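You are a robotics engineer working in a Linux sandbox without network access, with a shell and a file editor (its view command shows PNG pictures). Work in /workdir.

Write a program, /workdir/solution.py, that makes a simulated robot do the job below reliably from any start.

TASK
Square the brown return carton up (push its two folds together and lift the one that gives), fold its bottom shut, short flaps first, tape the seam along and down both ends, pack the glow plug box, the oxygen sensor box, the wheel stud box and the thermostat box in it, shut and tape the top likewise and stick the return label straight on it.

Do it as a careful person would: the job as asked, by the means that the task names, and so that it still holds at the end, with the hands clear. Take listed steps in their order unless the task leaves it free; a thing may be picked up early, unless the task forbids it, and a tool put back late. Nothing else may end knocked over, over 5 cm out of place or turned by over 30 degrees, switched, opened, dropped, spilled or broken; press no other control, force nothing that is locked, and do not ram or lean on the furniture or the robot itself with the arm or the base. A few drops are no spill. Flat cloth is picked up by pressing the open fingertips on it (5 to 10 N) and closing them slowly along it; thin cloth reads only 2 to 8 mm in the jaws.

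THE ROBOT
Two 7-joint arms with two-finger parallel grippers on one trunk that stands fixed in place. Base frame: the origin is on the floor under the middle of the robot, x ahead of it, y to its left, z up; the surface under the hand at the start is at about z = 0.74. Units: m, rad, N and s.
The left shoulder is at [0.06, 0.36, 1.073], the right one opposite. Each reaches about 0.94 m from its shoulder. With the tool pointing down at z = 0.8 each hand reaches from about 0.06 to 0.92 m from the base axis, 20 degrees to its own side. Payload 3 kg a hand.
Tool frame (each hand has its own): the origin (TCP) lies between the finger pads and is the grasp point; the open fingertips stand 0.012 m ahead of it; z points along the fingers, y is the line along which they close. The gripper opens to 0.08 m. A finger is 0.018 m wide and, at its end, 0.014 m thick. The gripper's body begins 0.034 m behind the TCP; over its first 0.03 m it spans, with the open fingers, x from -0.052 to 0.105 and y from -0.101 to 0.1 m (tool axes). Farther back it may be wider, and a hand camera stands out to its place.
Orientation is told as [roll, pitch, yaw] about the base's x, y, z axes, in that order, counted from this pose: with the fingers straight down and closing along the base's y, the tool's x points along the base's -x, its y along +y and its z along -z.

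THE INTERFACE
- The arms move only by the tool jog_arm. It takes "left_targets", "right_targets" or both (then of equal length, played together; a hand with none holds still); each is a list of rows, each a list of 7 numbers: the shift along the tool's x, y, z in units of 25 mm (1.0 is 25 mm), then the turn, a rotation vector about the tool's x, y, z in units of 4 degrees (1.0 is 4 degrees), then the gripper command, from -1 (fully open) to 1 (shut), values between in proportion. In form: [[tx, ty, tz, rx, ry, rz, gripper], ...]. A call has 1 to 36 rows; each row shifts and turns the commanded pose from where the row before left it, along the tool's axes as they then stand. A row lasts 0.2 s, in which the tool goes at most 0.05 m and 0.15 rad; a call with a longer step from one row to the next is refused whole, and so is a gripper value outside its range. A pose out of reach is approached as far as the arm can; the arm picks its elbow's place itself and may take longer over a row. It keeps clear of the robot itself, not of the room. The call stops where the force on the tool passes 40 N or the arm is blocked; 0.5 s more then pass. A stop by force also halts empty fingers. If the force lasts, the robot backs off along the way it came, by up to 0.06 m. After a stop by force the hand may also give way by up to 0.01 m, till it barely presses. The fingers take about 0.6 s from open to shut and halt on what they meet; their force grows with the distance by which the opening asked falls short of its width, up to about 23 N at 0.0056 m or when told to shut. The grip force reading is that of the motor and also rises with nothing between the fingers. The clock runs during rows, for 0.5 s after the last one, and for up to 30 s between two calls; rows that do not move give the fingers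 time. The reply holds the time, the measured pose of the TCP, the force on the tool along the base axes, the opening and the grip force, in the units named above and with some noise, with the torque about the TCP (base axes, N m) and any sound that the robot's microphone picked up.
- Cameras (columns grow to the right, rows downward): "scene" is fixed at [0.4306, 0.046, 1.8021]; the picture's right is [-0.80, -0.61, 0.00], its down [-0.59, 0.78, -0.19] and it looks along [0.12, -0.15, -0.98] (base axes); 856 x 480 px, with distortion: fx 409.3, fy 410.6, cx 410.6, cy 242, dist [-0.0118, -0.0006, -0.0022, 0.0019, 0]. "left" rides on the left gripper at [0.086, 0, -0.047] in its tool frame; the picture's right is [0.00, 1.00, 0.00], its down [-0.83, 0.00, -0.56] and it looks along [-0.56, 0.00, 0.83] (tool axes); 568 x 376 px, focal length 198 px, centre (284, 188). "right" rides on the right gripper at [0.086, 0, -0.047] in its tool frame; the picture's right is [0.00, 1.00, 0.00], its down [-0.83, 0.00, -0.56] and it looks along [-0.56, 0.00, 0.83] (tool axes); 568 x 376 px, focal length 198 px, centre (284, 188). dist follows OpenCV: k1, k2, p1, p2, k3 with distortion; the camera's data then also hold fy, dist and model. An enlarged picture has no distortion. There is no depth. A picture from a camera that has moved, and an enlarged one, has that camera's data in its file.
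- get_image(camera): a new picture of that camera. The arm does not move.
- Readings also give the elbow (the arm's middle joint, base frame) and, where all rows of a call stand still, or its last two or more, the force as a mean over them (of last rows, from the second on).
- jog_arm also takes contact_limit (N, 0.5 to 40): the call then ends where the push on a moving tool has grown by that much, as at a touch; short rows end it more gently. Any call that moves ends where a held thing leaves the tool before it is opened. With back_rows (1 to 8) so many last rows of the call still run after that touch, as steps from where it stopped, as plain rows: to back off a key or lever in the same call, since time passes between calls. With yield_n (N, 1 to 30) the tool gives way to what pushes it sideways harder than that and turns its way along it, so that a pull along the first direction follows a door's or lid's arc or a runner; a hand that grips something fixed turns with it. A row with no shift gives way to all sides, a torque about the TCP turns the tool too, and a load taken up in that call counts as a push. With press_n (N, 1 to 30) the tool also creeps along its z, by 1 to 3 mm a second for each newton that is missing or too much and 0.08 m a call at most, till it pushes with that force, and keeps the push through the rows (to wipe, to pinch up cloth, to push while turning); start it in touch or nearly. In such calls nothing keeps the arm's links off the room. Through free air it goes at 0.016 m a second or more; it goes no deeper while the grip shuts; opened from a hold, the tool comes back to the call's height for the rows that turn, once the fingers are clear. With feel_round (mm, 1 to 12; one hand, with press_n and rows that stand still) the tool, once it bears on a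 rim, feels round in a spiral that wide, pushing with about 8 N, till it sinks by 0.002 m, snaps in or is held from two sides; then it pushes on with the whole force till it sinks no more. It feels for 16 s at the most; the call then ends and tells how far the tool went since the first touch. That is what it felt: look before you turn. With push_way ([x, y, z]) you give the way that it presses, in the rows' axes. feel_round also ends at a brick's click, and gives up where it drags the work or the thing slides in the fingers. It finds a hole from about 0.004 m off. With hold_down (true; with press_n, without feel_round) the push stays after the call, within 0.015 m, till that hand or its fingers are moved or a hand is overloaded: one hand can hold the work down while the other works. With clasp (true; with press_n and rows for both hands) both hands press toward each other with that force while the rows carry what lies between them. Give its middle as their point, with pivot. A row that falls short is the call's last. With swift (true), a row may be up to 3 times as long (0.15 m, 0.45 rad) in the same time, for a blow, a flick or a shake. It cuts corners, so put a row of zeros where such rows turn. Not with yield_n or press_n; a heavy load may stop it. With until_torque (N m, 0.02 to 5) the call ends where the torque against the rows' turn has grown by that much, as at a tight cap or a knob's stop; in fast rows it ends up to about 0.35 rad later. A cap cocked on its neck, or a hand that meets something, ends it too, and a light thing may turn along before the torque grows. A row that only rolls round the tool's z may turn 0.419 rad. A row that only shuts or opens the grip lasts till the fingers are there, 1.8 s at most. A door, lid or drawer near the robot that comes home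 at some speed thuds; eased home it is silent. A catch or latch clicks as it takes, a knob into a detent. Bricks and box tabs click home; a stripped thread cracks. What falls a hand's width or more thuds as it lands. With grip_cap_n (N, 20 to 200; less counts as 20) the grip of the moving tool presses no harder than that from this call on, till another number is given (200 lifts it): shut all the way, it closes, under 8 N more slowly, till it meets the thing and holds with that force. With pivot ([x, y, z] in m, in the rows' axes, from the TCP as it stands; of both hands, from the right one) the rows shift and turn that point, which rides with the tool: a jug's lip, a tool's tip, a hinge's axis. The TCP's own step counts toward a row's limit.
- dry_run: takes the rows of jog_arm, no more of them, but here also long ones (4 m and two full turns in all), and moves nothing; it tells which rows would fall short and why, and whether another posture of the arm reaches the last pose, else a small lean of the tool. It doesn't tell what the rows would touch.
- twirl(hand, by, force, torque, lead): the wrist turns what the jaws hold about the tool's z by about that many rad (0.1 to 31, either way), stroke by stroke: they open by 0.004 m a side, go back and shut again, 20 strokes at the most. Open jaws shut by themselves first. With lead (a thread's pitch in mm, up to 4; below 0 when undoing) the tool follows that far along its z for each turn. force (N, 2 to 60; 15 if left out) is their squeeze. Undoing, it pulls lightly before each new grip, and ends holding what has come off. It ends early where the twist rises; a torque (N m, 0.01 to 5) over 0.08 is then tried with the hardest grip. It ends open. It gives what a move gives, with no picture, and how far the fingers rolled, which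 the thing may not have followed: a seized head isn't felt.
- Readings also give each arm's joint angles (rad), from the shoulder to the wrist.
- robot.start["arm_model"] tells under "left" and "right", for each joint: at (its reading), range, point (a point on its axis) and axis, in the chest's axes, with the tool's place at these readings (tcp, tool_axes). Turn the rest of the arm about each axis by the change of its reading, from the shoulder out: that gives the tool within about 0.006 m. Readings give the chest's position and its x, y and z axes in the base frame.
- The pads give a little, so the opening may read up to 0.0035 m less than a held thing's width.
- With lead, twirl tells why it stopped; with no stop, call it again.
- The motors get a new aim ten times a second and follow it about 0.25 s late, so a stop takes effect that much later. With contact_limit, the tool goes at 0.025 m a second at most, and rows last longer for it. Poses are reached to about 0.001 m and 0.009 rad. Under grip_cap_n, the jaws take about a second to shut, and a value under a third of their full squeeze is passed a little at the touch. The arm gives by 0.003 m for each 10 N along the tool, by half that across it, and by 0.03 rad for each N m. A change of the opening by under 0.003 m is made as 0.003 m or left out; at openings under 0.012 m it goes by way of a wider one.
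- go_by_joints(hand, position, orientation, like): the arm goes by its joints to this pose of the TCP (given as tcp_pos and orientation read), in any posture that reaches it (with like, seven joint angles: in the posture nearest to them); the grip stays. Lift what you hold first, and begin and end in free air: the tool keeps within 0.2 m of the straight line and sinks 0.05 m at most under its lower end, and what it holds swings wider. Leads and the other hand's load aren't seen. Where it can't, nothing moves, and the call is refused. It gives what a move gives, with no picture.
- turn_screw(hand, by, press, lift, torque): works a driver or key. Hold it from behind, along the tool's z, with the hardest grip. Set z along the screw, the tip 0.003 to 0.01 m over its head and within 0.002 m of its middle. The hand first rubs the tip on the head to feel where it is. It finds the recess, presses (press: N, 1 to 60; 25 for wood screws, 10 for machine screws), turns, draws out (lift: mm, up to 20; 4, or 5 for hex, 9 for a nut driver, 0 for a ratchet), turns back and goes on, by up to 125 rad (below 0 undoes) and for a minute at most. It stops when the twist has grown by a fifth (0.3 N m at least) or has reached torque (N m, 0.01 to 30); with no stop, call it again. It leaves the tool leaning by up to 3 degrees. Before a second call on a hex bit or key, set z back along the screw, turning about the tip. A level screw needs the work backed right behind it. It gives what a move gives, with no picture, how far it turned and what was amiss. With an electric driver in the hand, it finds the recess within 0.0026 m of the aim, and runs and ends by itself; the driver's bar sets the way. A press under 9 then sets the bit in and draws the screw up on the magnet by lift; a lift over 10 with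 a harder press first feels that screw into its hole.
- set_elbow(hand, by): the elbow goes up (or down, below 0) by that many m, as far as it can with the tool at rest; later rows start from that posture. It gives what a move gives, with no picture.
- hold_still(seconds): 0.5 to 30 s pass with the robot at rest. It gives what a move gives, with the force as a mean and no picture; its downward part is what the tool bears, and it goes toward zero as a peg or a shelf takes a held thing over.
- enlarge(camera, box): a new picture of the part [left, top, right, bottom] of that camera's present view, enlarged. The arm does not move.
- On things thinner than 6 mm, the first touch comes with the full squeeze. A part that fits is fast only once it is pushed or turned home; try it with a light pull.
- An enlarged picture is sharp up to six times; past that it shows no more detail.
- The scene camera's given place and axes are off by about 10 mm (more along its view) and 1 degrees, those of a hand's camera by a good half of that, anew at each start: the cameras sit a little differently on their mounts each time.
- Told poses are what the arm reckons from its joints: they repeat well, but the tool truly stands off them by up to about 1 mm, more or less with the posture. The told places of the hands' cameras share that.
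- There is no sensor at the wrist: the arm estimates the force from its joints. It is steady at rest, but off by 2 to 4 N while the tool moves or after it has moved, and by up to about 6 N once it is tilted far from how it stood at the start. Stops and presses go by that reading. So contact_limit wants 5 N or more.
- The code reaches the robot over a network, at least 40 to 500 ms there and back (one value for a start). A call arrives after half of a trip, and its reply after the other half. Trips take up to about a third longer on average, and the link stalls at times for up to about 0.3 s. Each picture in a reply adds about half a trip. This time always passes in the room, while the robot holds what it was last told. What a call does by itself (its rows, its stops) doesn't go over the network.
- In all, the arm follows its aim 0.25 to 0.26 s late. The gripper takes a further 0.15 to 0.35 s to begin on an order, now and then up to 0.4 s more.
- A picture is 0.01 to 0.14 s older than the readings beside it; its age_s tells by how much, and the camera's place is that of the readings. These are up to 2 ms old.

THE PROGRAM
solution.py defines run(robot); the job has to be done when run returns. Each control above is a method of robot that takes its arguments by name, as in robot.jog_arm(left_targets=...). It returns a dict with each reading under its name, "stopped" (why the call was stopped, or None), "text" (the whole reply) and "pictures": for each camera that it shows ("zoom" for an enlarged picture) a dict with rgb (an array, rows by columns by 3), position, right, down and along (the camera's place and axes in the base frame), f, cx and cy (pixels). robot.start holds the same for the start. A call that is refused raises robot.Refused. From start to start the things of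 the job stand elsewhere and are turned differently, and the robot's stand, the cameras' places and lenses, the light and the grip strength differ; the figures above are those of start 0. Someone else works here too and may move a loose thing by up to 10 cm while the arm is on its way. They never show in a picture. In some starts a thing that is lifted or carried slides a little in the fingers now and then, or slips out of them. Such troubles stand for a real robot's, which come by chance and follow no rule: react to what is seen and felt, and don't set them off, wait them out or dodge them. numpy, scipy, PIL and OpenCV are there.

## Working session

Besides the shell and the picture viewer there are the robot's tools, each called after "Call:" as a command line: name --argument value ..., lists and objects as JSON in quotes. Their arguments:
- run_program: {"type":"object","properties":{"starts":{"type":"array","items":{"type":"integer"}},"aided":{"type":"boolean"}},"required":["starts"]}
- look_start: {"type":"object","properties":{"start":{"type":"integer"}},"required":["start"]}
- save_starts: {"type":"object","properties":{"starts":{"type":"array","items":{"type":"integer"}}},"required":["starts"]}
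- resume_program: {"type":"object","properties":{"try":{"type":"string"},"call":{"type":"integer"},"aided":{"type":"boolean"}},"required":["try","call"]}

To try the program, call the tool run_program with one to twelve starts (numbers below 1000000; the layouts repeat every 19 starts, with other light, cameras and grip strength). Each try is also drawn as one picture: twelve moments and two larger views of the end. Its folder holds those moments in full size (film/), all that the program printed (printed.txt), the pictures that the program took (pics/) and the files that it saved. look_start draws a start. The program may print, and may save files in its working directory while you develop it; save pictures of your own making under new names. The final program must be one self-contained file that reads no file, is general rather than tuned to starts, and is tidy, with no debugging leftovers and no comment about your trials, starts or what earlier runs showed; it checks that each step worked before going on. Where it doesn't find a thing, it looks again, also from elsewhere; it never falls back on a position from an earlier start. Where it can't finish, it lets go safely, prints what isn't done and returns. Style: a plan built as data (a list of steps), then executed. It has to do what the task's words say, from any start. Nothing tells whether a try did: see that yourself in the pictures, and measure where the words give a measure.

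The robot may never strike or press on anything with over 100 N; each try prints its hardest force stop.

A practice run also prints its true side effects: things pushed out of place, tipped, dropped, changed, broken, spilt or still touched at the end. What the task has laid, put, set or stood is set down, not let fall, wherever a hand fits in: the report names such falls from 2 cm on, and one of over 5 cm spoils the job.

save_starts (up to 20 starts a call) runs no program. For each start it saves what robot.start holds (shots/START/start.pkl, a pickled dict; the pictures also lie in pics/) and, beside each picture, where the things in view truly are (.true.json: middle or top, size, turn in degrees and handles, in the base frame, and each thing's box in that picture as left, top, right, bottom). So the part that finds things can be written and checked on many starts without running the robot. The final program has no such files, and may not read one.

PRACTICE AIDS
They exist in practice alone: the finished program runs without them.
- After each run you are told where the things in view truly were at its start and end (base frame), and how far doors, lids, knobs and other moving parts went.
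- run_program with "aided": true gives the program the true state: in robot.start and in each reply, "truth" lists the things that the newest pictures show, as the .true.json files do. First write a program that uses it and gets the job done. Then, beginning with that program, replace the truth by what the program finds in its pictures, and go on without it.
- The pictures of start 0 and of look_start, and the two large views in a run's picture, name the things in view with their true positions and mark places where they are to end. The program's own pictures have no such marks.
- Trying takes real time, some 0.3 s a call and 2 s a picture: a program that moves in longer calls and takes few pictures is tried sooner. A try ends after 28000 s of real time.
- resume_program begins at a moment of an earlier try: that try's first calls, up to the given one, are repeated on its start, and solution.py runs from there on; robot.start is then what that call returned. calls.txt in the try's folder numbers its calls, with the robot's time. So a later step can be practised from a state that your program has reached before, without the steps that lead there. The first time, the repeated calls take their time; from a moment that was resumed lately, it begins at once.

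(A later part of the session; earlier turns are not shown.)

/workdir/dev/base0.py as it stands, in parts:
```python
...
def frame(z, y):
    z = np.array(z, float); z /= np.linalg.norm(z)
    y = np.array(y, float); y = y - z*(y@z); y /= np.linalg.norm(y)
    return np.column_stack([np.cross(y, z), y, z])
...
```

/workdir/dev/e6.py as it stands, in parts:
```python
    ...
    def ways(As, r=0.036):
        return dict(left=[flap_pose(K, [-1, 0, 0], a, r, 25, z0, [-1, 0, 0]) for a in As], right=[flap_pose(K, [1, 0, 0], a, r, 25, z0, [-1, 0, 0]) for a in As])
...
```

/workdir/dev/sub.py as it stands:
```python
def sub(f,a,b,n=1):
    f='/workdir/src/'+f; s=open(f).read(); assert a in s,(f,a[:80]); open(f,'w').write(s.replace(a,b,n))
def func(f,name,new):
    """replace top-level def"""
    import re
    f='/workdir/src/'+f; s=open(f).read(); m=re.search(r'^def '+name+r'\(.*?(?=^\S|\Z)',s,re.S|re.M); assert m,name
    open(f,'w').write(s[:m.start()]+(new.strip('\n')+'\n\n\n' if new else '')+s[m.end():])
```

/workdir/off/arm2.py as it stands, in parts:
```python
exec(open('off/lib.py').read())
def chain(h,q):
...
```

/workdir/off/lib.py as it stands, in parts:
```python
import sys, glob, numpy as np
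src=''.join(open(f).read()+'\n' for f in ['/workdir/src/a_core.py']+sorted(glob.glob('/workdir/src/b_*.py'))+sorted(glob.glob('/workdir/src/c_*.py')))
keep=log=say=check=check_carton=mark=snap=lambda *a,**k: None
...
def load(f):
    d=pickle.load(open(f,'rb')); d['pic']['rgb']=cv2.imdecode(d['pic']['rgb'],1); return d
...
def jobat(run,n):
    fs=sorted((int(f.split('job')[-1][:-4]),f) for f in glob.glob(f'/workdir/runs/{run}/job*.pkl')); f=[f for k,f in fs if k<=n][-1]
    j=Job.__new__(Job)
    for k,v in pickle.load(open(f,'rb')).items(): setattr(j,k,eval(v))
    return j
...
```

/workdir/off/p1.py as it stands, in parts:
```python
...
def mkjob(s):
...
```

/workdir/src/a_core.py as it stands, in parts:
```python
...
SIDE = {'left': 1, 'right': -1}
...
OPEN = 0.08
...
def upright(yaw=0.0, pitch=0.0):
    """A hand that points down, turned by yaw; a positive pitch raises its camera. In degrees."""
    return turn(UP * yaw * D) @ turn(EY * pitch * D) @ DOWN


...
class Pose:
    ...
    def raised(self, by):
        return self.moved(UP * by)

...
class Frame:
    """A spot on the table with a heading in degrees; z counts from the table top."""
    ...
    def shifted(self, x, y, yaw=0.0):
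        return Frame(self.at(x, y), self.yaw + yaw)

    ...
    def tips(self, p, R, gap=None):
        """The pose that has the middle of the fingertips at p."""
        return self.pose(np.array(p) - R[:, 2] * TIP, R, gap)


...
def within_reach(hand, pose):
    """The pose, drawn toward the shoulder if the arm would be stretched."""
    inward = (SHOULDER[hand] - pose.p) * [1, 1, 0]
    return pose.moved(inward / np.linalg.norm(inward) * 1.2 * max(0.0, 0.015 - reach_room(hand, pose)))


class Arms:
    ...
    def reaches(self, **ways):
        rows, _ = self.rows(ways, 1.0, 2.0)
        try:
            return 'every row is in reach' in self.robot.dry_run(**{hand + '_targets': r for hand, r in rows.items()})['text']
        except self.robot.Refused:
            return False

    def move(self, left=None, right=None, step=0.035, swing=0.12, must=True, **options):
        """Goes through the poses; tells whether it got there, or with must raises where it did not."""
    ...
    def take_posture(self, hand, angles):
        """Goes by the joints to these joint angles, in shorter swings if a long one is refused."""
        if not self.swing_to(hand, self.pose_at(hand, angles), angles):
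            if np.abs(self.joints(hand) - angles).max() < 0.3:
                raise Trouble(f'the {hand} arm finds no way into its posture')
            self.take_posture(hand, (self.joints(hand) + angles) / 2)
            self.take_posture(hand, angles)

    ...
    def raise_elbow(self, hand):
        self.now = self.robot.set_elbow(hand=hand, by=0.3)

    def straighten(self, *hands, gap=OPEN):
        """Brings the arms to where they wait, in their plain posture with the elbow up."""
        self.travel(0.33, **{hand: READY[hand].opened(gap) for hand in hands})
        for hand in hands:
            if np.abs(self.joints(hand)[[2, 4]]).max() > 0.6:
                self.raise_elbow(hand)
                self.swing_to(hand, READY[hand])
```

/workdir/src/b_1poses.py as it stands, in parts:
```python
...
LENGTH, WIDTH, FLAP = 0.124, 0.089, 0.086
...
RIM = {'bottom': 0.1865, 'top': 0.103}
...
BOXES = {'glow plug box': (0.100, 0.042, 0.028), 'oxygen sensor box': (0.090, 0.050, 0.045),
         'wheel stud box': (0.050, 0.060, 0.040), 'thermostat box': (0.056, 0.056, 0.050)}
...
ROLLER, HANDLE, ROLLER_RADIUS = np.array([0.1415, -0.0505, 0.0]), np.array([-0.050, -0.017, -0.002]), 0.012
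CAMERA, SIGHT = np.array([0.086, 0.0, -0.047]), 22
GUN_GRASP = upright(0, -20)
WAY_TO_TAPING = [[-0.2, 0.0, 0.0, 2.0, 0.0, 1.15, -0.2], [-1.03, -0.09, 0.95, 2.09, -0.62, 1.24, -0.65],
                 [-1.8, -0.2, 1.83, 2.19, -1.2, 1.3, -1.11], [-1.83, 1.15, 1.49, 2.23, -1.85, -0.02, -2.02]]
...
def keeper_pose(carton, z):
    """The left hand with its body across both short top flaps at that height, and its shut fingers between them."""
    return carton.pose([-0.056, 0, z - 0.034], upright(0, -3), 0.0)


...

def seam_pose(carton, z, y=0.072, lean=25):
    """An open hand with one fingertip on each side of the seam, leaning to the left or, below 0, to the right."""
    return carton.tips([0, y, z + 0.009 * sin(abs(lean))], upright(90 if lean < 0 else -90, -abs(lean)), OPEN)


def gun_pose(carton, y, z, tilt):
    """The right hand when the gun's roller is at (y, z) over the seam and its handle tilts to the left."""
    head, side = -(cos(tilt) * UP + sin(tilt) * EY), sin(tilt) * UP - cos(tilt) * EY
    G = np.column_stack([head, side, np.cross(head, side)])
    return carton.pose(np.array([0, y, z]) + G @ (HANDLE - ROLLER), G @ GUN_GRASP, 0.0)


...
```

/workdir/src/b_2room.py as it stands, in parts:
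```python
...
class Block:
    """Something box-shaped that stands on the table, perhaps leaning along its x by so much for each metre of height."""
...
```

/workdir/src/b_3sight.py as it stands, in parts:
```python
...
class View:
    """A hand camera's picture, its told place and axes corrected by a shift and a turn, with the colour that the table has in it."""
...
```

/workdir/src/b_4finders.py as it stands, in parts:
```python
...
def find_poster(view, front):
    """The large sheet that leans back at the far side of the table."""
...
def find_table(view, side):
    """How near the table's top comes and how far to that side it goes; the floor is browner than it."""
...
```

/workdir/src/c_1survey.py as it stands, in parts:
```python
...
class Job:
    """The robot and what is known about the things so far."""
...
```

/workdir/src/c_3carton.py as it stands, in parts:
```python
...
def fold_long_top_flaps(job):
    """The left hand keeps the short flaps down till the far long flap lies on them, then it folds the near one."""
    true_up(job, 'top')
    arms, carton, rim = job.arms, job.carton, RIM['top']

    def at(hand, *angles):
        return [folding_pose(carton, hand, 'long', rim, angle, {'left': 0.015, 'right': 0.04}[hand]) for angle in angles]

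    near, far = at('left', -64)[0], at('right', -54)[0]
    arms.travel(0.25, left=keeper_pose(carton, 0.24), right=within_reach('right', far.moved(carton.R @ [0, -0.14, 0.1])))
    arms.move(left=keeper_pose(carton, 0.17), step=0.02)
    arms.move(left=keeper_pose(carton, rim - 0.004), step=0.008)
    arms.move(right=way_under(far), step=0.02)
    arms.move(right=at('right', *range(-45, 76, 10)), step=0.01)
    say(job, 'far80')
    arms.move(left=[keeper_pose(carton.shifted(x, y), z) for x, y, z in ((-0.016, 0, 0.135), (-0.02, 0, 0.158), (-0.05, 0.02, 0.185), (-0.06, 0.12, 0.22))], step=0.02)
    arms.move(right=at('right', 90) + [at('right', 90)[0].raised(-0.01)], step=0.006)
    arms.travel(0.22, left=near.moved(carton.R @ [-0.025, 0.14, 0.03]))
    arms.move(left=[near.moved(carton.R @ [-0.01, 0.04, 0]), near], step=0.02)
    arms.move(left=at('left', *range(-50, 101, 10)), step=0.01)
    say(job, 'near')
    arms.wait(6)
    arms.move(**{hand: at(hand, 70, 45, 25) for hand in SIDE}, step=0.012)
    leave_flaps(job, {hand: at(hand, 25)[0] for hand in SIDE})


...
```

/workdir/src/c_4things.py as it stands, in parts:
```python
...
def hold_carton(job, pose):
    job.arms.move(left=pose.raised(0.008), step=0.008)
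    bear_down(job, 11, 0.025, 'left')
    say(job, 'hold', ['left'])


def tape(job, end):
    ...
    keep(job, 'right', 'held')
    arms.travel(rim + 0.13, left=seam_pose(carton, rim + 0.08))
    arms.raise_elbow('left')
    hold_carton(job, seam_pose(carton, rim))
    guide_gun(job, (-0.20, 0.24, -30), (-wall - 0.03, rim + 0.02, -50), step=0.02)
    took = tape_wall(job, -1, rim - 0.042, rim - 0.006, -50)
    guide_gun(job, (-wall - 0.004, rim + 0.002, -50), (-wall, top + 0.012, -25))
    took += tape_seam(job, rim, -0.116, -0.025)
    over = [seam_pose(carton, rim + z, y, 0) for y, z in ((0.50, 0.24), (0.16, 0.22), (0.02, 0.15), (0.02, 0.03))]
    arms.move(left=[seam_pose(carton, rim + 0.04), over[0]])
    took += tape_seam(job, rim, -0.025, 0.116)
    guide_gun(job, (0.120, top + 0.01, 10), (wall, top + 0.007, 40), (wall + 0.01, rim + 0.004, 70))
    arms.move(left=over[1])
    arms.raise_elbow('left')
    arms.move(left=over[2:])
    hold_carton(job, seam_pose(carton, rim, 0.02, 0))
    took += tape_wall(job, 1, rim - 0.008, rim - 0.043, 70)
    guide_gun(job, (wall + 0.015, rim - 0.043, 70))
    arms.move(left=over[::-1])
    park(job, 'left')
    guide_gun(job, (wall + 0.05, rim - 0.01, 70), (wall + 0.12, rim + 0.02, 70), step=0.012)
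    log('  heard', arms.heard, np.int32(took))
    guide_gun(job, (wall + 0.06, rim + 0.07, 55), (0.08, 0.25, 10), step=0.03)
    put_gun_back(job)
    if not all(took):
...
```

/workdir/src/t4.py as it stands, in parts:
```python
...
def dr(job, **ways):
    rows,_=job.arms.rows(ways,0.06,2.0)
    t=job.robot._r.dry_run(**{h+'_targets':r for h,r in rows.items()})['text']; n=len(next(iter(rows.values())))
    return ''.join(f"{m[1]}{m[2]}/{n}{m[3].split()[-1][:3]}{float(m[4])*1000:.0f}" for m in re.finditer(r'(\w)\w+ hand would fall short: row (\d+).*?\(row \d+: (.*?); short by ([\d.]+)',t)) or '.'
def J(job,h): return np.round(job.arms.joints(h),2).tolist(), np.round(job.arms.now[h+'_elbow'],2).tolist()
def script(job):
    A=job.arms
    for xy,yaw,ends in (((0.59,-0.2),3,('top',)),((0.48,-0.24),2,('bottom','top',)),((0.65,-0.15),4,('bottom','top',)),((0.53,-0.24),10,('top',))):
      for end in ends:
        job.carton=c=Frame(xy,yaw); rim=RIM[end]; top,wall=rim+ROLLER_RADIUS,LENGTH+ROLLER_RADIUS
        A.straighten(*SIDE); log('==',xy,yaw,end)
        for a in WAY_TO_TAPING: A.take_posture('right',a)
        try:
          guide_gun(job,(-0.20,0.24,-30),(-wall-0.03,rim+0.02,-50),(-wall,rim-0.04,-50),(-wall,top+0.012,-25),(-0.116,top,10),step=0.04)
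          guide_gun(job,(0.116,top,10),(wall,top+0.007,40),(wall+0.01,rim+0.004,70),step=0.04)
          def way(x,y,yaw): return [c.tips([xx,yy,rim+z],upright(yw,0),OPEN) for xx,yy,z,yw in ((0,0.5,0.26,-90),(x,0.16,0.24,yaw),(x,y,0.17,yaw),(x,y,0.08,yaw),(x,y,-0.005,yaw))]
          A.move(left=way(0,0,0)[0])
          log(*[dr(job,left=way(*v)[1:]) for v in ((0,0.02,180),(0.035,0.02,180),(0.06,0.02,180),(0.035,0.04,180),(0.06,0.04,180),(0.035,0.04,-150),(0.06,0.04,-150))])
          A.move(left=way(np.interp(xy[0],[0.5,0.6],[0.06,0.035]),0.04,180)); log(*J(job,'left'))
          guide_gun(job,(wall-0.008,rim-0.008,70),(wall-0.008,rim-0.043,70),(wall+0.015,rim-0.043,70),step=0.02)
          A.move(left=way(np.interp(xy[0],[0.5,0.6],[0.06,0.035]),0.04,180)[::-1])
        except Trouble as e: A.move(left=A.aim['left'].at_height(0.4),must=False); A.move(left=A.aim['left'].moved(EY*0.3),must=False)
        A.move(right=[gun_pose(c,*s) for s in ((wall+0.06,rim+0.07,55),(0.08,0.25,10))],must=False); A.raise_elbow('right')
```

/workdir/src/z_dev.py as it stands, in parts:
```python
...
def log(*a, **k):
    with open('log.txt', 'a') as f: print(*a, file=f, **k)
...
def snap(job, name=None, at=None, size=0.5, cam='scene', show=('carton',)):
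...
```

Call:
run_program --starts '[8]' --aided true

```text
start 8: the program ran to its end; ended at 305 s after 135 calls; force stops 0; side effects: none; picture: runs/090_start8/film.png
truly, at the start (base frame, m): brown return carton middle [0.742, -0.166, 0.742], turned -93.0 degrees; glow plug box middle [0.603, 0.112, 0.754], turned -115.0 degrees; brown return carton inside top [0.698, -0.164, 0.828], turned -93.0 degrees; oxygen sensor box middle [0.635, 0.235, 0.762], turned -16.0 degrees; wheel stud box middle [0.738, 0.109, 0.76], turned 43.0 degrees; thermostat box middle [0.726, 0.011, 0.765], turned -116.0 degrees; return label middle [0.874, 0.045, 0.815], turned -105.0 degrees; brown return carton back bottom flap middle [0.64, -0.331, 0.752], turned to 0.0 degrees (shut 90.0, open 0.0); brown return carton front bottom flap middle [0.649, -0.161, 0.742], turned to 0.0 degrees (shut 90.0, open 0.0); brown return carton left bottom flap middle [0.654, -0.126, 0.749], turned to 0.0 degrees (shut 90.0, open 0.0); brown return carton back wall middle [0.734, -0.336, 0.752], turned to 178.0 degrees (shut 90.0, open 0.0); brown return carton left wall middle [0.744, -0.131, 0.749], turned to 2.0 degrees (shut 90.0, open 0.0); brown return carton back top flap middle [0.827, -0.341, 0.752], turned to 0.0 degrees (shut 90.0, open 0.0); label feeder middle [0.9, 0.039, 0.777], turned -105.0 degrees
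truly, at the end (base frame, m): brown return carton middle [0.742, -0.166, 0.742], turned -93.0 degrees; glow plug box middle [0.603, 0.112, 0.754], turned -115.0 degrees; brown return carton inside top [0.698, -0.164, 0.828], turned -93.0 degrees; oxygen sensor box middle [0.635, 0.235, 0.762], turned -16.0 degrees; wheel stud box middle [0.738, 0.109, 0.76], turned 43.0 degrees; thermostat box middle [0.726, 0.011, 0.765], turned -116.0 degrees; return label middle [0.874, 0.045, 0.815], turned -105.0 degrees
truly, parts that move: brown return carton back bottom flap turns from 90 (shut) to 0 (open) degrees: 0 at the start, 0 to 0 on the way, 0 at the end; brown return carton front bottom flap turns from 90 (shut) to 0 (open) degrees: 0 at the start, 0 to 0 on the way, 0 at the end; brown return carton left bottom flap turns from 90 (shut) to 0 (open) degrees: 0 at the start, 0 to 0 on the way, 0 at the end; brown return carton back wall turns from 90 (shut) to 0 (open) degrees: 178 at the start, 178 to 178 on the way, 178 at the end; brown return carton left wall turns from 90 (shut) to 0 (open) degrees: 2 at the start, 2 to 2 on the way, 2 at the end; brown return carton back top flap turns from 90 (shut) to 0 (open) degrees: 0 at the start, 0 to 0 on the way, 0 at the end; brown return carton front top flap turns from 90 (shut) to 0 (open) degrees: 0 at the start, 0 to 0 on the way, 0 at the end; brown return carton left top flap turns from 90 (shut) to 0 (open) degrees: 0 at the start, 0 to 0 on the way, 0 at the end
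```

```bash
cd /workdir && dev/LL
```

```text
##### 090_start8
== (0.59, -0.2) 3 top
l9/13arm51 . l9/13str17 . . . .
[0.33, 1.11, 0.7, 1.1, -0.69, 1.15, -2.07] [0.34, 0.21, 1.16]
== (0.48, -0.24) 2 bottom
. . . . . . .
[0.65, 0.75, 0.3, 1.35, -0.23, 1.08, -2.13] [0.26, 0.18, 1.25]
== (0.48, -0.24) 2 top
. . . . . . .
[0.67, 0.86, 0.26, 1.37, -0.24, 0.94, -2.12] [0.28, 0.16, 1.22]
== (0.65, -0.15) 4 bottom
l12/13arm41 l8/13str6 l7/13str11 l9/13str31 l8/13str45 l9/13str29 l8/13str45
#59   !jog_arm left hand out of reach, approached as far as the arm can: row 19 (row 19: the arm is stretched; short by 0.023 m and 0.0 rad)
#60   !jog_arm left hand out of reach, approached as far as the arm can: row 1 (row 1: the arm is stretched; short by 0.014 m and 0.0 rad)
== (0.65, -0.15) 4 top
. l11/13arm11 l9/13str44 . l9/13str18 . l9/13str18
[0.42, 1.07, 0.39, 1.03, -0.38, 1.12, -2.28] [0.33, 0.2, 1.16]
== (0.53, -0.24) 10 top
l8/13arm43 l8/13arm17 l9/13arm24 l9/13arm46 l9/13arm12 l9/13arm46 .
#89   !jog_arm left hand out of reach, approached as far as the arm can: row 19 (row 19: the arm would meet the other arm; short by 0.023 m and 0.0 rad)
END 93 t=305
```

```bash
cd /workdir && cat off/p1.py | head -40; python3 - <<'E'
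exec(open('/workdir/dev/sub.py').read())
sub('b_1poses.py',"def gun_pose(","""def pinning_way(carton, rim, x, y, yaw):
    \"\"\"The left hand's way over the right arm and down onto the shut carton.\"\"\"
    spots = (0, 0.5, 0.25, -90), (x, 0.16, 0.22, yaw), (x, y, 0.15, yaw), (x, y, 0.07, yaw)
    way = [within_reach('left', carton.tips([x, y, rim + z], upright(yaw), OPEN)) for x, y, z, yaw in spots]
    return way + [carton.tips([x, y, rim], upright(yaw), OPEN)]


def gun_pose(""")
sub('b_1poses.py',"def seam_pose(carton, z, y=0.072, lean=25):","def seam_pose(carton, z, y=0.08, lean=35):")
s=open('src/t4.py').read()
s=s[:s.index('def script')]+'''def script(job):
    A=job.arms
    C=((0.035,0.045,-150),(0.06,0.05,-150),(0.035,0.04,-179),(0.065,0.06,-179),(0.03,0.075,-90),(0,0.06,-90),(0.03,0.07,-120),(0.045,0.065,-135))
    for xy,yaw in (((0.59,-0.2),3),((0.575,-0.21),10),((0.48,-0.25),7),((0.48,-0.17),5),((0.65,-0.15),4),((0.65,-0.15),9),((0.63,-0.18),9),((0.53,-0.24),10),((0.55,-0.25),6),((0.55,-0.15),10)):
      for end in ('bottom','top'):
        job.carton=c=Frame(xy,yaw); rim=RIM[end]; top,wall=rim+ROLLER_RADIUS,LENGTH+ROLLER_RADIUS
        A.straighten(*SIDE)
        for a in WAY_TO_TAPING: A.take_posture('right',a)
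        try:
          A.move(right=[gun_pose(c,*s) for s in ((-0.20,0.24,-30),(-wall,rim-0.04,-50),(-0.116,top,10),(0.116,top,10),(wall+0.01,rim+0.004,70))],step=0.045)
          A.move(left=pinning_way(c,rim,0,0,0)[0],step=0.045,swing=0.14)
          log(xy,yaw,end,*[dr(job,left=pinning_way(c,rim-0.008,*v)[1:]) for v in C])
        except Trouble as e: pass
        A.move(right=[gun_pose(c,*s) for s in ((wall+0.06,rim+0.07,55),(0.08,0.25,10))],must=False,step=0.045); A.raise_elbow('right')
'''
open('src/t4.py','w').write(s)
E
cd src; ./B t4.py
```

```text
from lib import *
import json,time
def mkjob(s):
    st=pickle.load(open(f'/workdir/shots/{s}/start.pkl','rb')); T={}
    for f in glob.glob(f'/workdir/shots/{s}/pics/*.true.json'):
        for t in json.load(open(f))['things']: T[t['name']]=t
    if s<10: T.update(pics(f'069_start{38+s}')[-1]['all'])
    j=Job.__new__(Job); v=View(st['pictures']['scene'],np.zeros(6))
    if s<10: v=[d['view'] for d in views(f'069_start{38+s}') if d['tag']=='full'][0]
    F=lambda n,d=0: Frame(T[n]['centre'],T[n]['yaw']+d)
    j.blank=F('brown return carton',90); j.label=F('return label',90); j.gun=F('red tape gun'); j.boxes={n:Block(F(n),BOXES[n]) for n in BOXES if n in T}
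    j.front,j.left_end=find_table(v); j.poster=find_poster(v)
    return j
def draw(j,sw,moves):
    im=np.full((330,500,3),255,'u1'); px=lambda p:np.int32(np.c_[(0.55-p[:,1])*360,(1.1-p[:,0])*360])
    for q in px(sw[sw[:,2]<TABLE+0.065]): cv2.circle(im,tuple(map(int,q)),1,(255,190,190),-1)
    def poly(b,c,t=1): cv2.polylines(im,[cv2.convexHull(px(b.corners()))],True,c,t)
    for b in j.fixtures(): poly(b,(0,0,0))
    poly(Block(j.blank.shifted(0,-0.085),(0.272,0.41,0)),(150,100,50)); poly(Block(j.blank_goal.shifted(0,-0.085),(0.272,0.41,0)),(255,0,0)); poly(Block(j.station,(0.178,0.248,0)),(200,0,200),2)
    for b in j.boxes.values(): poly(b,(0,0,255),2)
    for a,b in moves: poly(a,(0,170,0)); cv2.line(im,*[tuple(map(int,q)) for q in px(np.array([a.frame.o,b.frame.o]))],(0,170,0))
    cv2.polylines(im,[px(np.array([[j.front,-0.9],[j.front,j.left_end],[1.1,j.left_end]]))],False,(90,90,90))
    return im
if __name__=='__main__':
  ims=[]
  for s in map(int,sys.argv[1:]):
    try: j=mkjob(s)
    except KeyError as e: print(s,'missing',e); continue
    t0=time.time(); j.state="flat"; lay_out_work(j); sw=whole_sweep(j); moves=[]; txt=''
    for k in range(8):
        n=next_to_move(j,sw)
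        if not n: break
        g,room=best_grasp(j.boxes[n],j.things(n),*ANY_GRASP)
        try: b,_=free_spot(j,n,g,sw)
        except Trouble as e: txt+=str(e); break
        moves.append((j.boxes[n],b)); j.boxes[n]=b; txt+=' %s(%.0f)'%(n[:4],room*1000)
    fx=j.fixtures()
    print(s,'front %.2f'%j.front,'st',j.station.o[:2],'%.0f'%(1000*room_for(j.station.place(station_sweep()),fx)),'goal',j.station.local(j.blank_goal.o)[:2],j.blank_goal.yaw,'%.0f'%(1000*room_for(j.blank_goal.place(squaring_sweep()),fx)),'slide %.0f'%(1000*room_for(sliding_sweep(j.blank,j.blank_goal),fx)),'lying',j.station.local(j.lying_place.o)[:2],j.lying_place.yaw,'%.0f'%(1000*room_for(j.lying_place.place(laying_sweep()),fx)),'crowd %.0f %.0f'%(1000*crowding(j.blank_goal.shifted(0,-0.1)),1000*crowding(j.lying_place)),txt,'t=%.0f'%(time.time()-t0))
    im=draw(j,sw,moves); cv2.putText(im,str(s),(450,320),0,0.8,(0,0,0),2); ims.append(im)
  mont(ims,3,500,330)
```

Call:
run_program --starts '[8]' --aided true

```text
start 8: the program ran to its end; ended at 742 s after 398 calls; force stops 0; side effects: none; picture: runs/091_start8/film.png
truly, at the start (base frame, m): brown return carton middle [0.742, -0.166, 0.742], turned -93.0 degrees; glow plug box middle [0.603, 0.112, 0.754], turned -115.0 degrees; brown return carton inside top [0.698, -0.164, 0.828], turned -93.0 degrees; oxygen sensor box middle [0.635, 0.235, 0.762], turned -16.0 degrees; wheel stud box middle [0.738, 0.109, 0.76], turned 43.0 degrees; thermostat box middle [0.726, 0.011, 0.765], turned -116.0 degrees; return label middle [0.874, 0.045, 0.815], turned -105.0 degrees; brown return carton back bottom flap middle [0.64, -0.331, 0.752], turned to 0.0 degrees (shut 90.0, open 0.0); brown return carton front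 bottom flap middle [0.649, -0.161, 0.742], turned to 0.0 degrees (shut 90.0, open 0.0); brown return carton left bottom flap middle [0.654, -0.126, 0.749], turned to 0.0 degrees (shut 90.0, open 0.0); brown return carton back wall middle [0.734, -0.336, 0.752], turned to 178.0 degrees (shut 90.0, open 0.0); brown return carton left wall middle [0.744, -0.131, 0.749], turned to 2.0 degrees (shut 90.0, open 0.0); brown return carton back top flap middle [0.827, -0.341, 0.752], turned to 0.0 degrees (shut 90.0, open 0.0); label feeder middle [0.9, 0.039, 0.777], turned -105.0 degrees
truly, at the end (base frame, m): brown return carton middle [0.742, -0.166, 0.742], turned -93.0 degrees; glow plug box middle [0.603, 0.112, 0.754], turned -115.0 degrees; brown return carton inside top [0.698, -0.164, 0.828], turned -93.0 degrees; oxygen sensor box middle [0.635, 0.235, 0.762], turned -16.0 degrees; wheel stud box middle [0.738, 0.109, 0.76], turned 43.0 degrees; thermostat box middle [0.726, 0.011, 0.765], turned -116.0 degrees; return label middle [0.874, 0.045, 0.815], turned -105.0 degrees
truly, parts that move: brown return carton back bottom flap turns from 90 (shut) to 0 (open) degrees: 0 at the start, 0 to 0 on the way, 0 at the end; brown return carton front bottom flap turns from 90 (shut) to 0 (open) degrees: 0 at the start, 0 to 0 on the way, 0 at the end; brown return carton left bottom flap turns from 90 (shut) to 0 (open) degrees: 0 at the start, 0 to 0 on the way, 0 at the end; brown return carton back wall turns from 90 (shut) to 0 (open) degrees: 178 at the start, 178 to 178 on the way, 178 at the end; brown return carton left wall turns from 90 (shut) to 0 (open) degrees: 2 at the start, 2 to 2 on the way, 2 at the end; brown return carton back top flap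 turns from 90 (shut) to 0 (open) degrees: 0 at the start, 0 to 0 on the way, 0 at the end; brown return carton left top flap turns from 90 (shut) to 0 (open) degrees: 0 at the start, 0 to 0 on the way, 0 at the end; brown return carton front top flap turns from 90 (shut) to 0 (open) degrees: 0 at the start, 0 to 0 on the way, 0 at the end
```

```bash
cd /workdir && dev/LL
```

```text
##### 091_start8
(0.59, -0.2) 3 bottom . . . . . . . .
(0.59, -0.2) 3 top . . . . . l8/13arm9 . .
(0.575, -0.21) 10 bottom . . . . . . . .
(0.575, -0.21) 10 top . . . . . l9/13arm41 . .
(0.48, -0.25) 7 bottom . . . . . . . .
(0.48, -0.25) 7 top l7/13arm22 l7/13arm11 l7/13arm23 l8/13arm29 l7/12arm37 l6/13arm46 l7/12arm38 l7/12arm38
(0.48, -0.17) 5 bottom . . . . . . . .
(0.48, -0.17) 5 top l9/13arm45 l9/13sho37 l9/13sho46 l9/13sho28 l8/12arm18 l6/13arm19 l8/12arm19 l8/12sho20
(0.65, -0.15) 4 bottom . . . . . . . .
(0.65, -0.15) 4 top . . . . . . . .
(0.65, -0.15) 9 bottom . . . . . . . .
(0.65, -0.15) 9 top . . . . . . . .
(0.63, -0.18) 9 bottom . . . . . . . .
(0.63, -0.18) 9 top . . . . . . . .
(0.53, -0.24) 10 bottom . . . . . . . .
(0.53, -0.24) 10 top l8/13arm22 l9/13arm10 l8/13arm23 . l8/12arm46 l7/13arm43 l8/12arm47 l8/12arm38
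(0.55, -0.25) 6 bottom . . . . . . . .
(0.55, -0.25) 6 top l8/13arm11 . l8/13arm12 . l8/12arm45 l8/13arm41 l8/12arm46 l8/12arm28
(0.55, -0.15) 10 bottom . . . . . . . .
   astray {'left': array([ 0., -1., -6.])}
(0.55, -0.15) 10 top . . . . . l9/13sho8 . .
END 238 t=742
```

```bash
cd /workdir
cat > /tmp/a.py <<'E'
import glob,json
s=open('off/lib.py').read().replace("'/workdir/src/","'/workdir/src/old/v084/"); exec(s)
L={}
for k in range(19):
    T={}; fr=[]; po=[]
    for n in [n for n in list(range(19))+list(range(100,140)) if n%19==k]:
        for f in glob.glob(f'shots/{n}/pics/*.true.json'):
            for t in json.load(open(f))['things']: T[t['name']]=t
        if n in (105,122,127,129,137,107,3,132): continue
        v=View(pickle.load(open(f'shots/{n}/start.pkl','rb'))['pictures']['scene'],np.zeros(6))
        try: fr.append(find_table(v)); p=find_poster(v); po+=[(*p.frame.o[:2],p.frame.yaw,p.size[1])] if p else []
        except Exception as e: pass
    L[k]=dict(T={n:(t.get('centre'),t.get('yaw')) for n,t in T.items()},table=np.median(fr,0),poster=np.median(po,0))
    print(k,L[k]['table'],L[k]['poster'],T.get('leaflet',{}).get('centre'),T.get('leaflet',{}).get('yaw'),T['red tape gun']['centre'][:2],T['red tape gun']['yaw'],[(n,t['centre'][:2]) for n,t in T.items() if 'carton' not in n and n not in BOXES and 'label' not in n and n not in('leaflet','red tape gun')])
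pickle.dump(L,open('off/layouts.pkl','wb'))
E
python3 /tmp/a.py
```

```text
0 [0.39 0.4 ] [ 0.99 -0.27 -1.39  0.41] None None [0.613, -0.588] 5.0 []
1 [0.5  0.49] [ 1.1  -0.19 -2.17  0.4 ] None None [0.714, -0.488] 5.0 []Traceback (most recent call last):
  File "/tmp/a.py", line 14, in <module>
    print(k,L[k]['table'],L[k]['poster'],T.get('leaflet',{}).get('centre'),T.get('leaflet',{}).get('yaw'),T['red tape gun']['centre'][:2],T['red tape gun']['yaw'],[(n,t['centre'][:2]) for n,t in T.items() if 'carton' not in n and n not in BOXES and 'label' not in n and n not in('leaflet','red tape gun')])
                                                                                                          ~^^^^^^^^^^^^^^^^
KeyError: 'red tape gun'
```

```bash
cd /workdir && cat > /tmp/a.py <<'E'
import glob,json,re
s=open('off/lib.py').read().replace("'/workdir/src/","'/workdir/src/old/v084/"); exec(s)
L={}
for k in range(19):
    T={}; fr=[]; po=[]
    for n in [n for n in list(range(19))+list(range(100,140)) if n%19==k]:
        for f in glob.glob(f'shots/{n}/pics/*.true.json'):
            for t in json.load(open(f))['things']: T[t['name']]=t
        if n in (105,122,127,129,137,107,3,132): continue
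        v=View(pickle.load(open(f'shots/{n}/start.pkl','rb'))['pictures']['scene'],np.zeros(6))
        try: fr.append(find_table(v)); p=find_poster(v); po+=[(*p.frame.o[:2],p.frame.yaw,p.size[1])] if p else []
        except Exception as e: pass
    for r in glob.glob('runs/069*')+glob.glob('runs/08[478]*'):
        if int(r.split('start')[1])%19==k:
            f=[f for f in sorted(glob.glob(r+'/p00*.pkl')) if int(f[-8:-4])<48][-1]
            for n,t in pickle.load(open(f,'rb'))['all'].items():
                if 'carton' not in n: T.setdefault(n,t)
    L[k]=dict(T={n:(t.get('centre'),t.get('yaw')) for n,t in T.items()},table=np.median(fr,0),poster=np.median(po,0))
    g=T.get('red tape gun',{})
    print(k,L[k]['table'],L[k]['poster'],g.get('centre'),g.get('yaw'),[(n,t['centre'][:2]) for n,t in T.items() if 'carton' not in n and n not in BOXES and 'label' not in n and n not in('red tape gun',)])
pickle.dump(L,open('off/layouts.pkl','wb'))
E
python3 /tmp/a.py
```

```text
0 [0.39 0.4 ] [ 0.99 -0.27 -1.39  0.41] [0.613, -0.588, 0.769] 5.0 [('water pump box', [1.01, 0.27])]
1 [0.5  0.49] [ 1.1  -0.19 -2.17  0.4 ] [0.714, -0.488, 0.769] 5.0 []
2 [0.38 0.43] [  0.85  -0.27 -13.31   0.65] [0.627, -0.543, 0.769] -5.0 [('leaflet', [0.925, -0.116]), ('water pump box', [1.01, 0.32])]
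3 [0.16 0.27] [ 0.94 -0.29  1.39  0.41] [0.681, -0.662, 0.769] 28.0 [('parcel tape roll', [1.0, -0.6]), ('water pump box', [1.01, 0.22])]
4 [0.46 0.25] [ 1.03 -0.25  8.01  0.41] [0.69, -0.632, 0.769] 7.0 [('parcel tape roll', [1.05, -0.6]), ('water pump box', [1.06, 0.22])]
5 [0.44 0.38] [ 0.99 -0.24 16.63  0.41] [0.727, -0.577, 0.769] 8.0 [('parcel tape roll', [1.05, -0.55])]
6 [0.26 0.38] [ 0.84 -0.27 -1.21  0.41] [0.463, -0.588, 0.769] 5.0 [('water pump box', [0.86, 0.27]), ('leaflet', [0.829, -0.25])]
7 [0.33 0.4 ] [ 0.92 -0.19 -1.99  0.36] [0.615, -0.601, 0.769] 5.0 [('water pump box', [0.96, 0.27]), ('parcel tape roll', [0.95, -0.55])]
8 [0.54 0.4 ] [ 1.11 -0.24 -5.95  0.41] [0.757, -0.531, 0.769] 12.0 []
9 [0.4  0.43] [ 0.99 -0.23 -0.69  0.42] [0.614, -0.538, 0.769] 5.0 [('water pump box', [1.01, 0.32])]
10 [0.49 0.39] [ 1.06 -0.2  -0.69  0.42] [0.849, -0.604, 0.769] 0.0 [('leaflet', [1.047, -0.18]), ('water pump box', [1.11, 0.27])]
11 [0.35 0.44] [  0.91  -0.21 -13.98   0.41] [0.633, -0.507, 0.769] 32.0 [('leaflet', [0.936, -0.191])]
12 [ 0.47 -0.28] [ 1.06 -0.33 -0.86  0.42] None None []
13 [0.5 0.4] [ 1.07 -0.25 -1.56  0.41] [0.697, -0.565, 0.769] -17.0 []
14 [0.4  0.45] [ 1.   -0.16 -1.02  0.28] [0.691, -0.468, 0.769] 24.0 []
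15 [0.44 0.31] [ 0.94 -0.3  -9.99  0.4 ] None None []
16 [0.45 0.4 ] [ 1.02 -0.25 -8.51  0.42] None None []
17 [0.45 0.34] [ 1.03 -0.32  3.1   0.42] [0.718, -0.598, 0.769] 0.0 []
18 [0.51 0.34] [ 1.01 -0.25  4.81  0.42] None None []
```

```bash
cd /workdir && python3 - <<'E'
exec(open('/workdir/dev/sub.py').read())
sub('c_4things.py',"""    over = [seam_pose(carton, rim + z, y, 0) for y, z in ((0.50, 0.24), (0.16, 0.22), (0.02, 0.15), (0.02, 0.03))]
    arms.move(left=[seam_pose(carton, rim + 0.04), over[0]])
""","""    ways = [pinning_way(carton, rim, *spot) for spot in PINNING]
    arms.move(left=[seam_pose(carton, rim + 0.04), ways[0][0]])
""")
sub('c_4things.py',"""    arms.move(left=over[1])
    arms.raise_elbow('left')
    arms.move(left=over[2:])
    hold_carton(job, seam_pose(carton, rim, 0.02, 0))
""","""    *over, pin = next((way for way in ways if arms.reaches(left=way + [way[-1].raised(-0.01)])), ways[-1])
    arms.move(left=over)
    hold_carton(job, pin)
""")
sub('b_1poses.py',"GUN_GRASP = ","PINNING = ((0.04, 0.05, -150), (0.06, 0.05, -150), (0.04, 0.04, -179), (0.065, 0.06, -179))\nGUN_GRASP = ")
sub('c_3carton.py',"""    arms.move(left=keeper_pose(carton, 0.17), step=0.02)
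    arms.move(left=keeper_pose(carton, rim - 0.004), step=0.008)
""","""    arms.move(left=keeper_pose(carton.shifted(0.014, 0), 0.17), step=0.02)
    arms.move(left=[keeper_pose(carton.shifted(x, 0), rim + z) for x, z in ((0.014, 0.036), (0.005, 0.016), (0.001, -0.004))], step=0.008)
    snap(job, show=('carton',))
""")
s=open('off/p1.py').read()
a=s.index('def mkjob'); b=s.index('def draw')
s=s[:a]+'''def mkjob(s):
    for r in sorted(glob.glob('/workdir/runs/*'),reverse=True):
        if int(r[14:17])>=88 and int(r.split('start')[1].split('_')[0])%19==s:
            ns=sorted(int(f.split('job')[-1][:-4]) for f in glob.glob(r+'/job*.pkl'))
            if len(ns)>2: j=jobat(r[14:],ns[2]); j.left_end=j.ends['left']; return j
    L=pickle.load(open('/workdir/off/layouts.pkl','rb'))[s]; T=L['T']; j=Job.__new__(Job); F=lambda n,d=0: Frame(T[n][0],T[n][1]+d)
    T.setdefault('red tape gun',([L['table'][0]+0.25,-0.6],0))
    j.blank=F('brown return carton',90); j.label=F('return label',90); j.gun=F('red tape gun'); j.boxes={n:Block(F(n),BOXES[n]) for n in BOXES if n in T}
    j.front,j.left_end=L['table']; j.ends={'left':j.left_end,'right':j.left_end-1.29}; p=L['poster']; j.poster=Block(Frame(p,p[2]),(0.2,0.42,0.28),0.38) if s!=2 else Block(Frame((0.95,-0.116),0),(0.2,0.42,0.28),0.38)
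    return j
'''+s[b:]
open('off/p1.py','w').write(s)
E
cd off; python3 p1.py 14 15 1 16 17 18
```

```text
14 front 0.40 st [ 0.57 -0.2 ] 30 goal [-0.03  0.14] 8.0 26 slide 17 lying [-0.    0.04] 8.0 22 crowd 0 0  ther(13) glow(-7) t=3
15 front 0.45 st [ 0.57 -0.2 ] 13 goal [-0.01  0.08] 8.0 39 slide 49 lying [ 0.03 -0.  ] 8.0 47 crowd 0 0  whee(13) ther(13) glow(14)there is no free place for the oxygen sensor box t=6
1 front 0.50 st [ 0.62 -0.16] 43 goal [0.01 0.1 ] 2.0 23 slide 66 lying [ 0.03 -0.  ] 7.0 30 crowd 0 0  oxyg(13) t=4
16 front 0.45 st [ 0.57 -0.21] 16 goal [0.01 0.08] 8.0 31 slide 42 lying [ 0.03 -0.  ] 8.0 39 crowd 0 0  ther(14) oxyg(13) t=4
17 front 0.45 st [ 0.57 -0.2 ] 37 goal [0.01 0.06] 8.0 44 slide 50 lying [ 0.03 -0.  ] 8.0 53 crowd 0 0  whee(13) oxyg(13) t=4
18 front 0.51 st [ 0.64 -0.15] 13 goal [-0.01  0.1 ] 6.6 24 slide 13 lying [ 0.03 -0.  ] 6.6 27 crowd 0 0  oxyg(13)there is no free place for the glow plug box t=6
```

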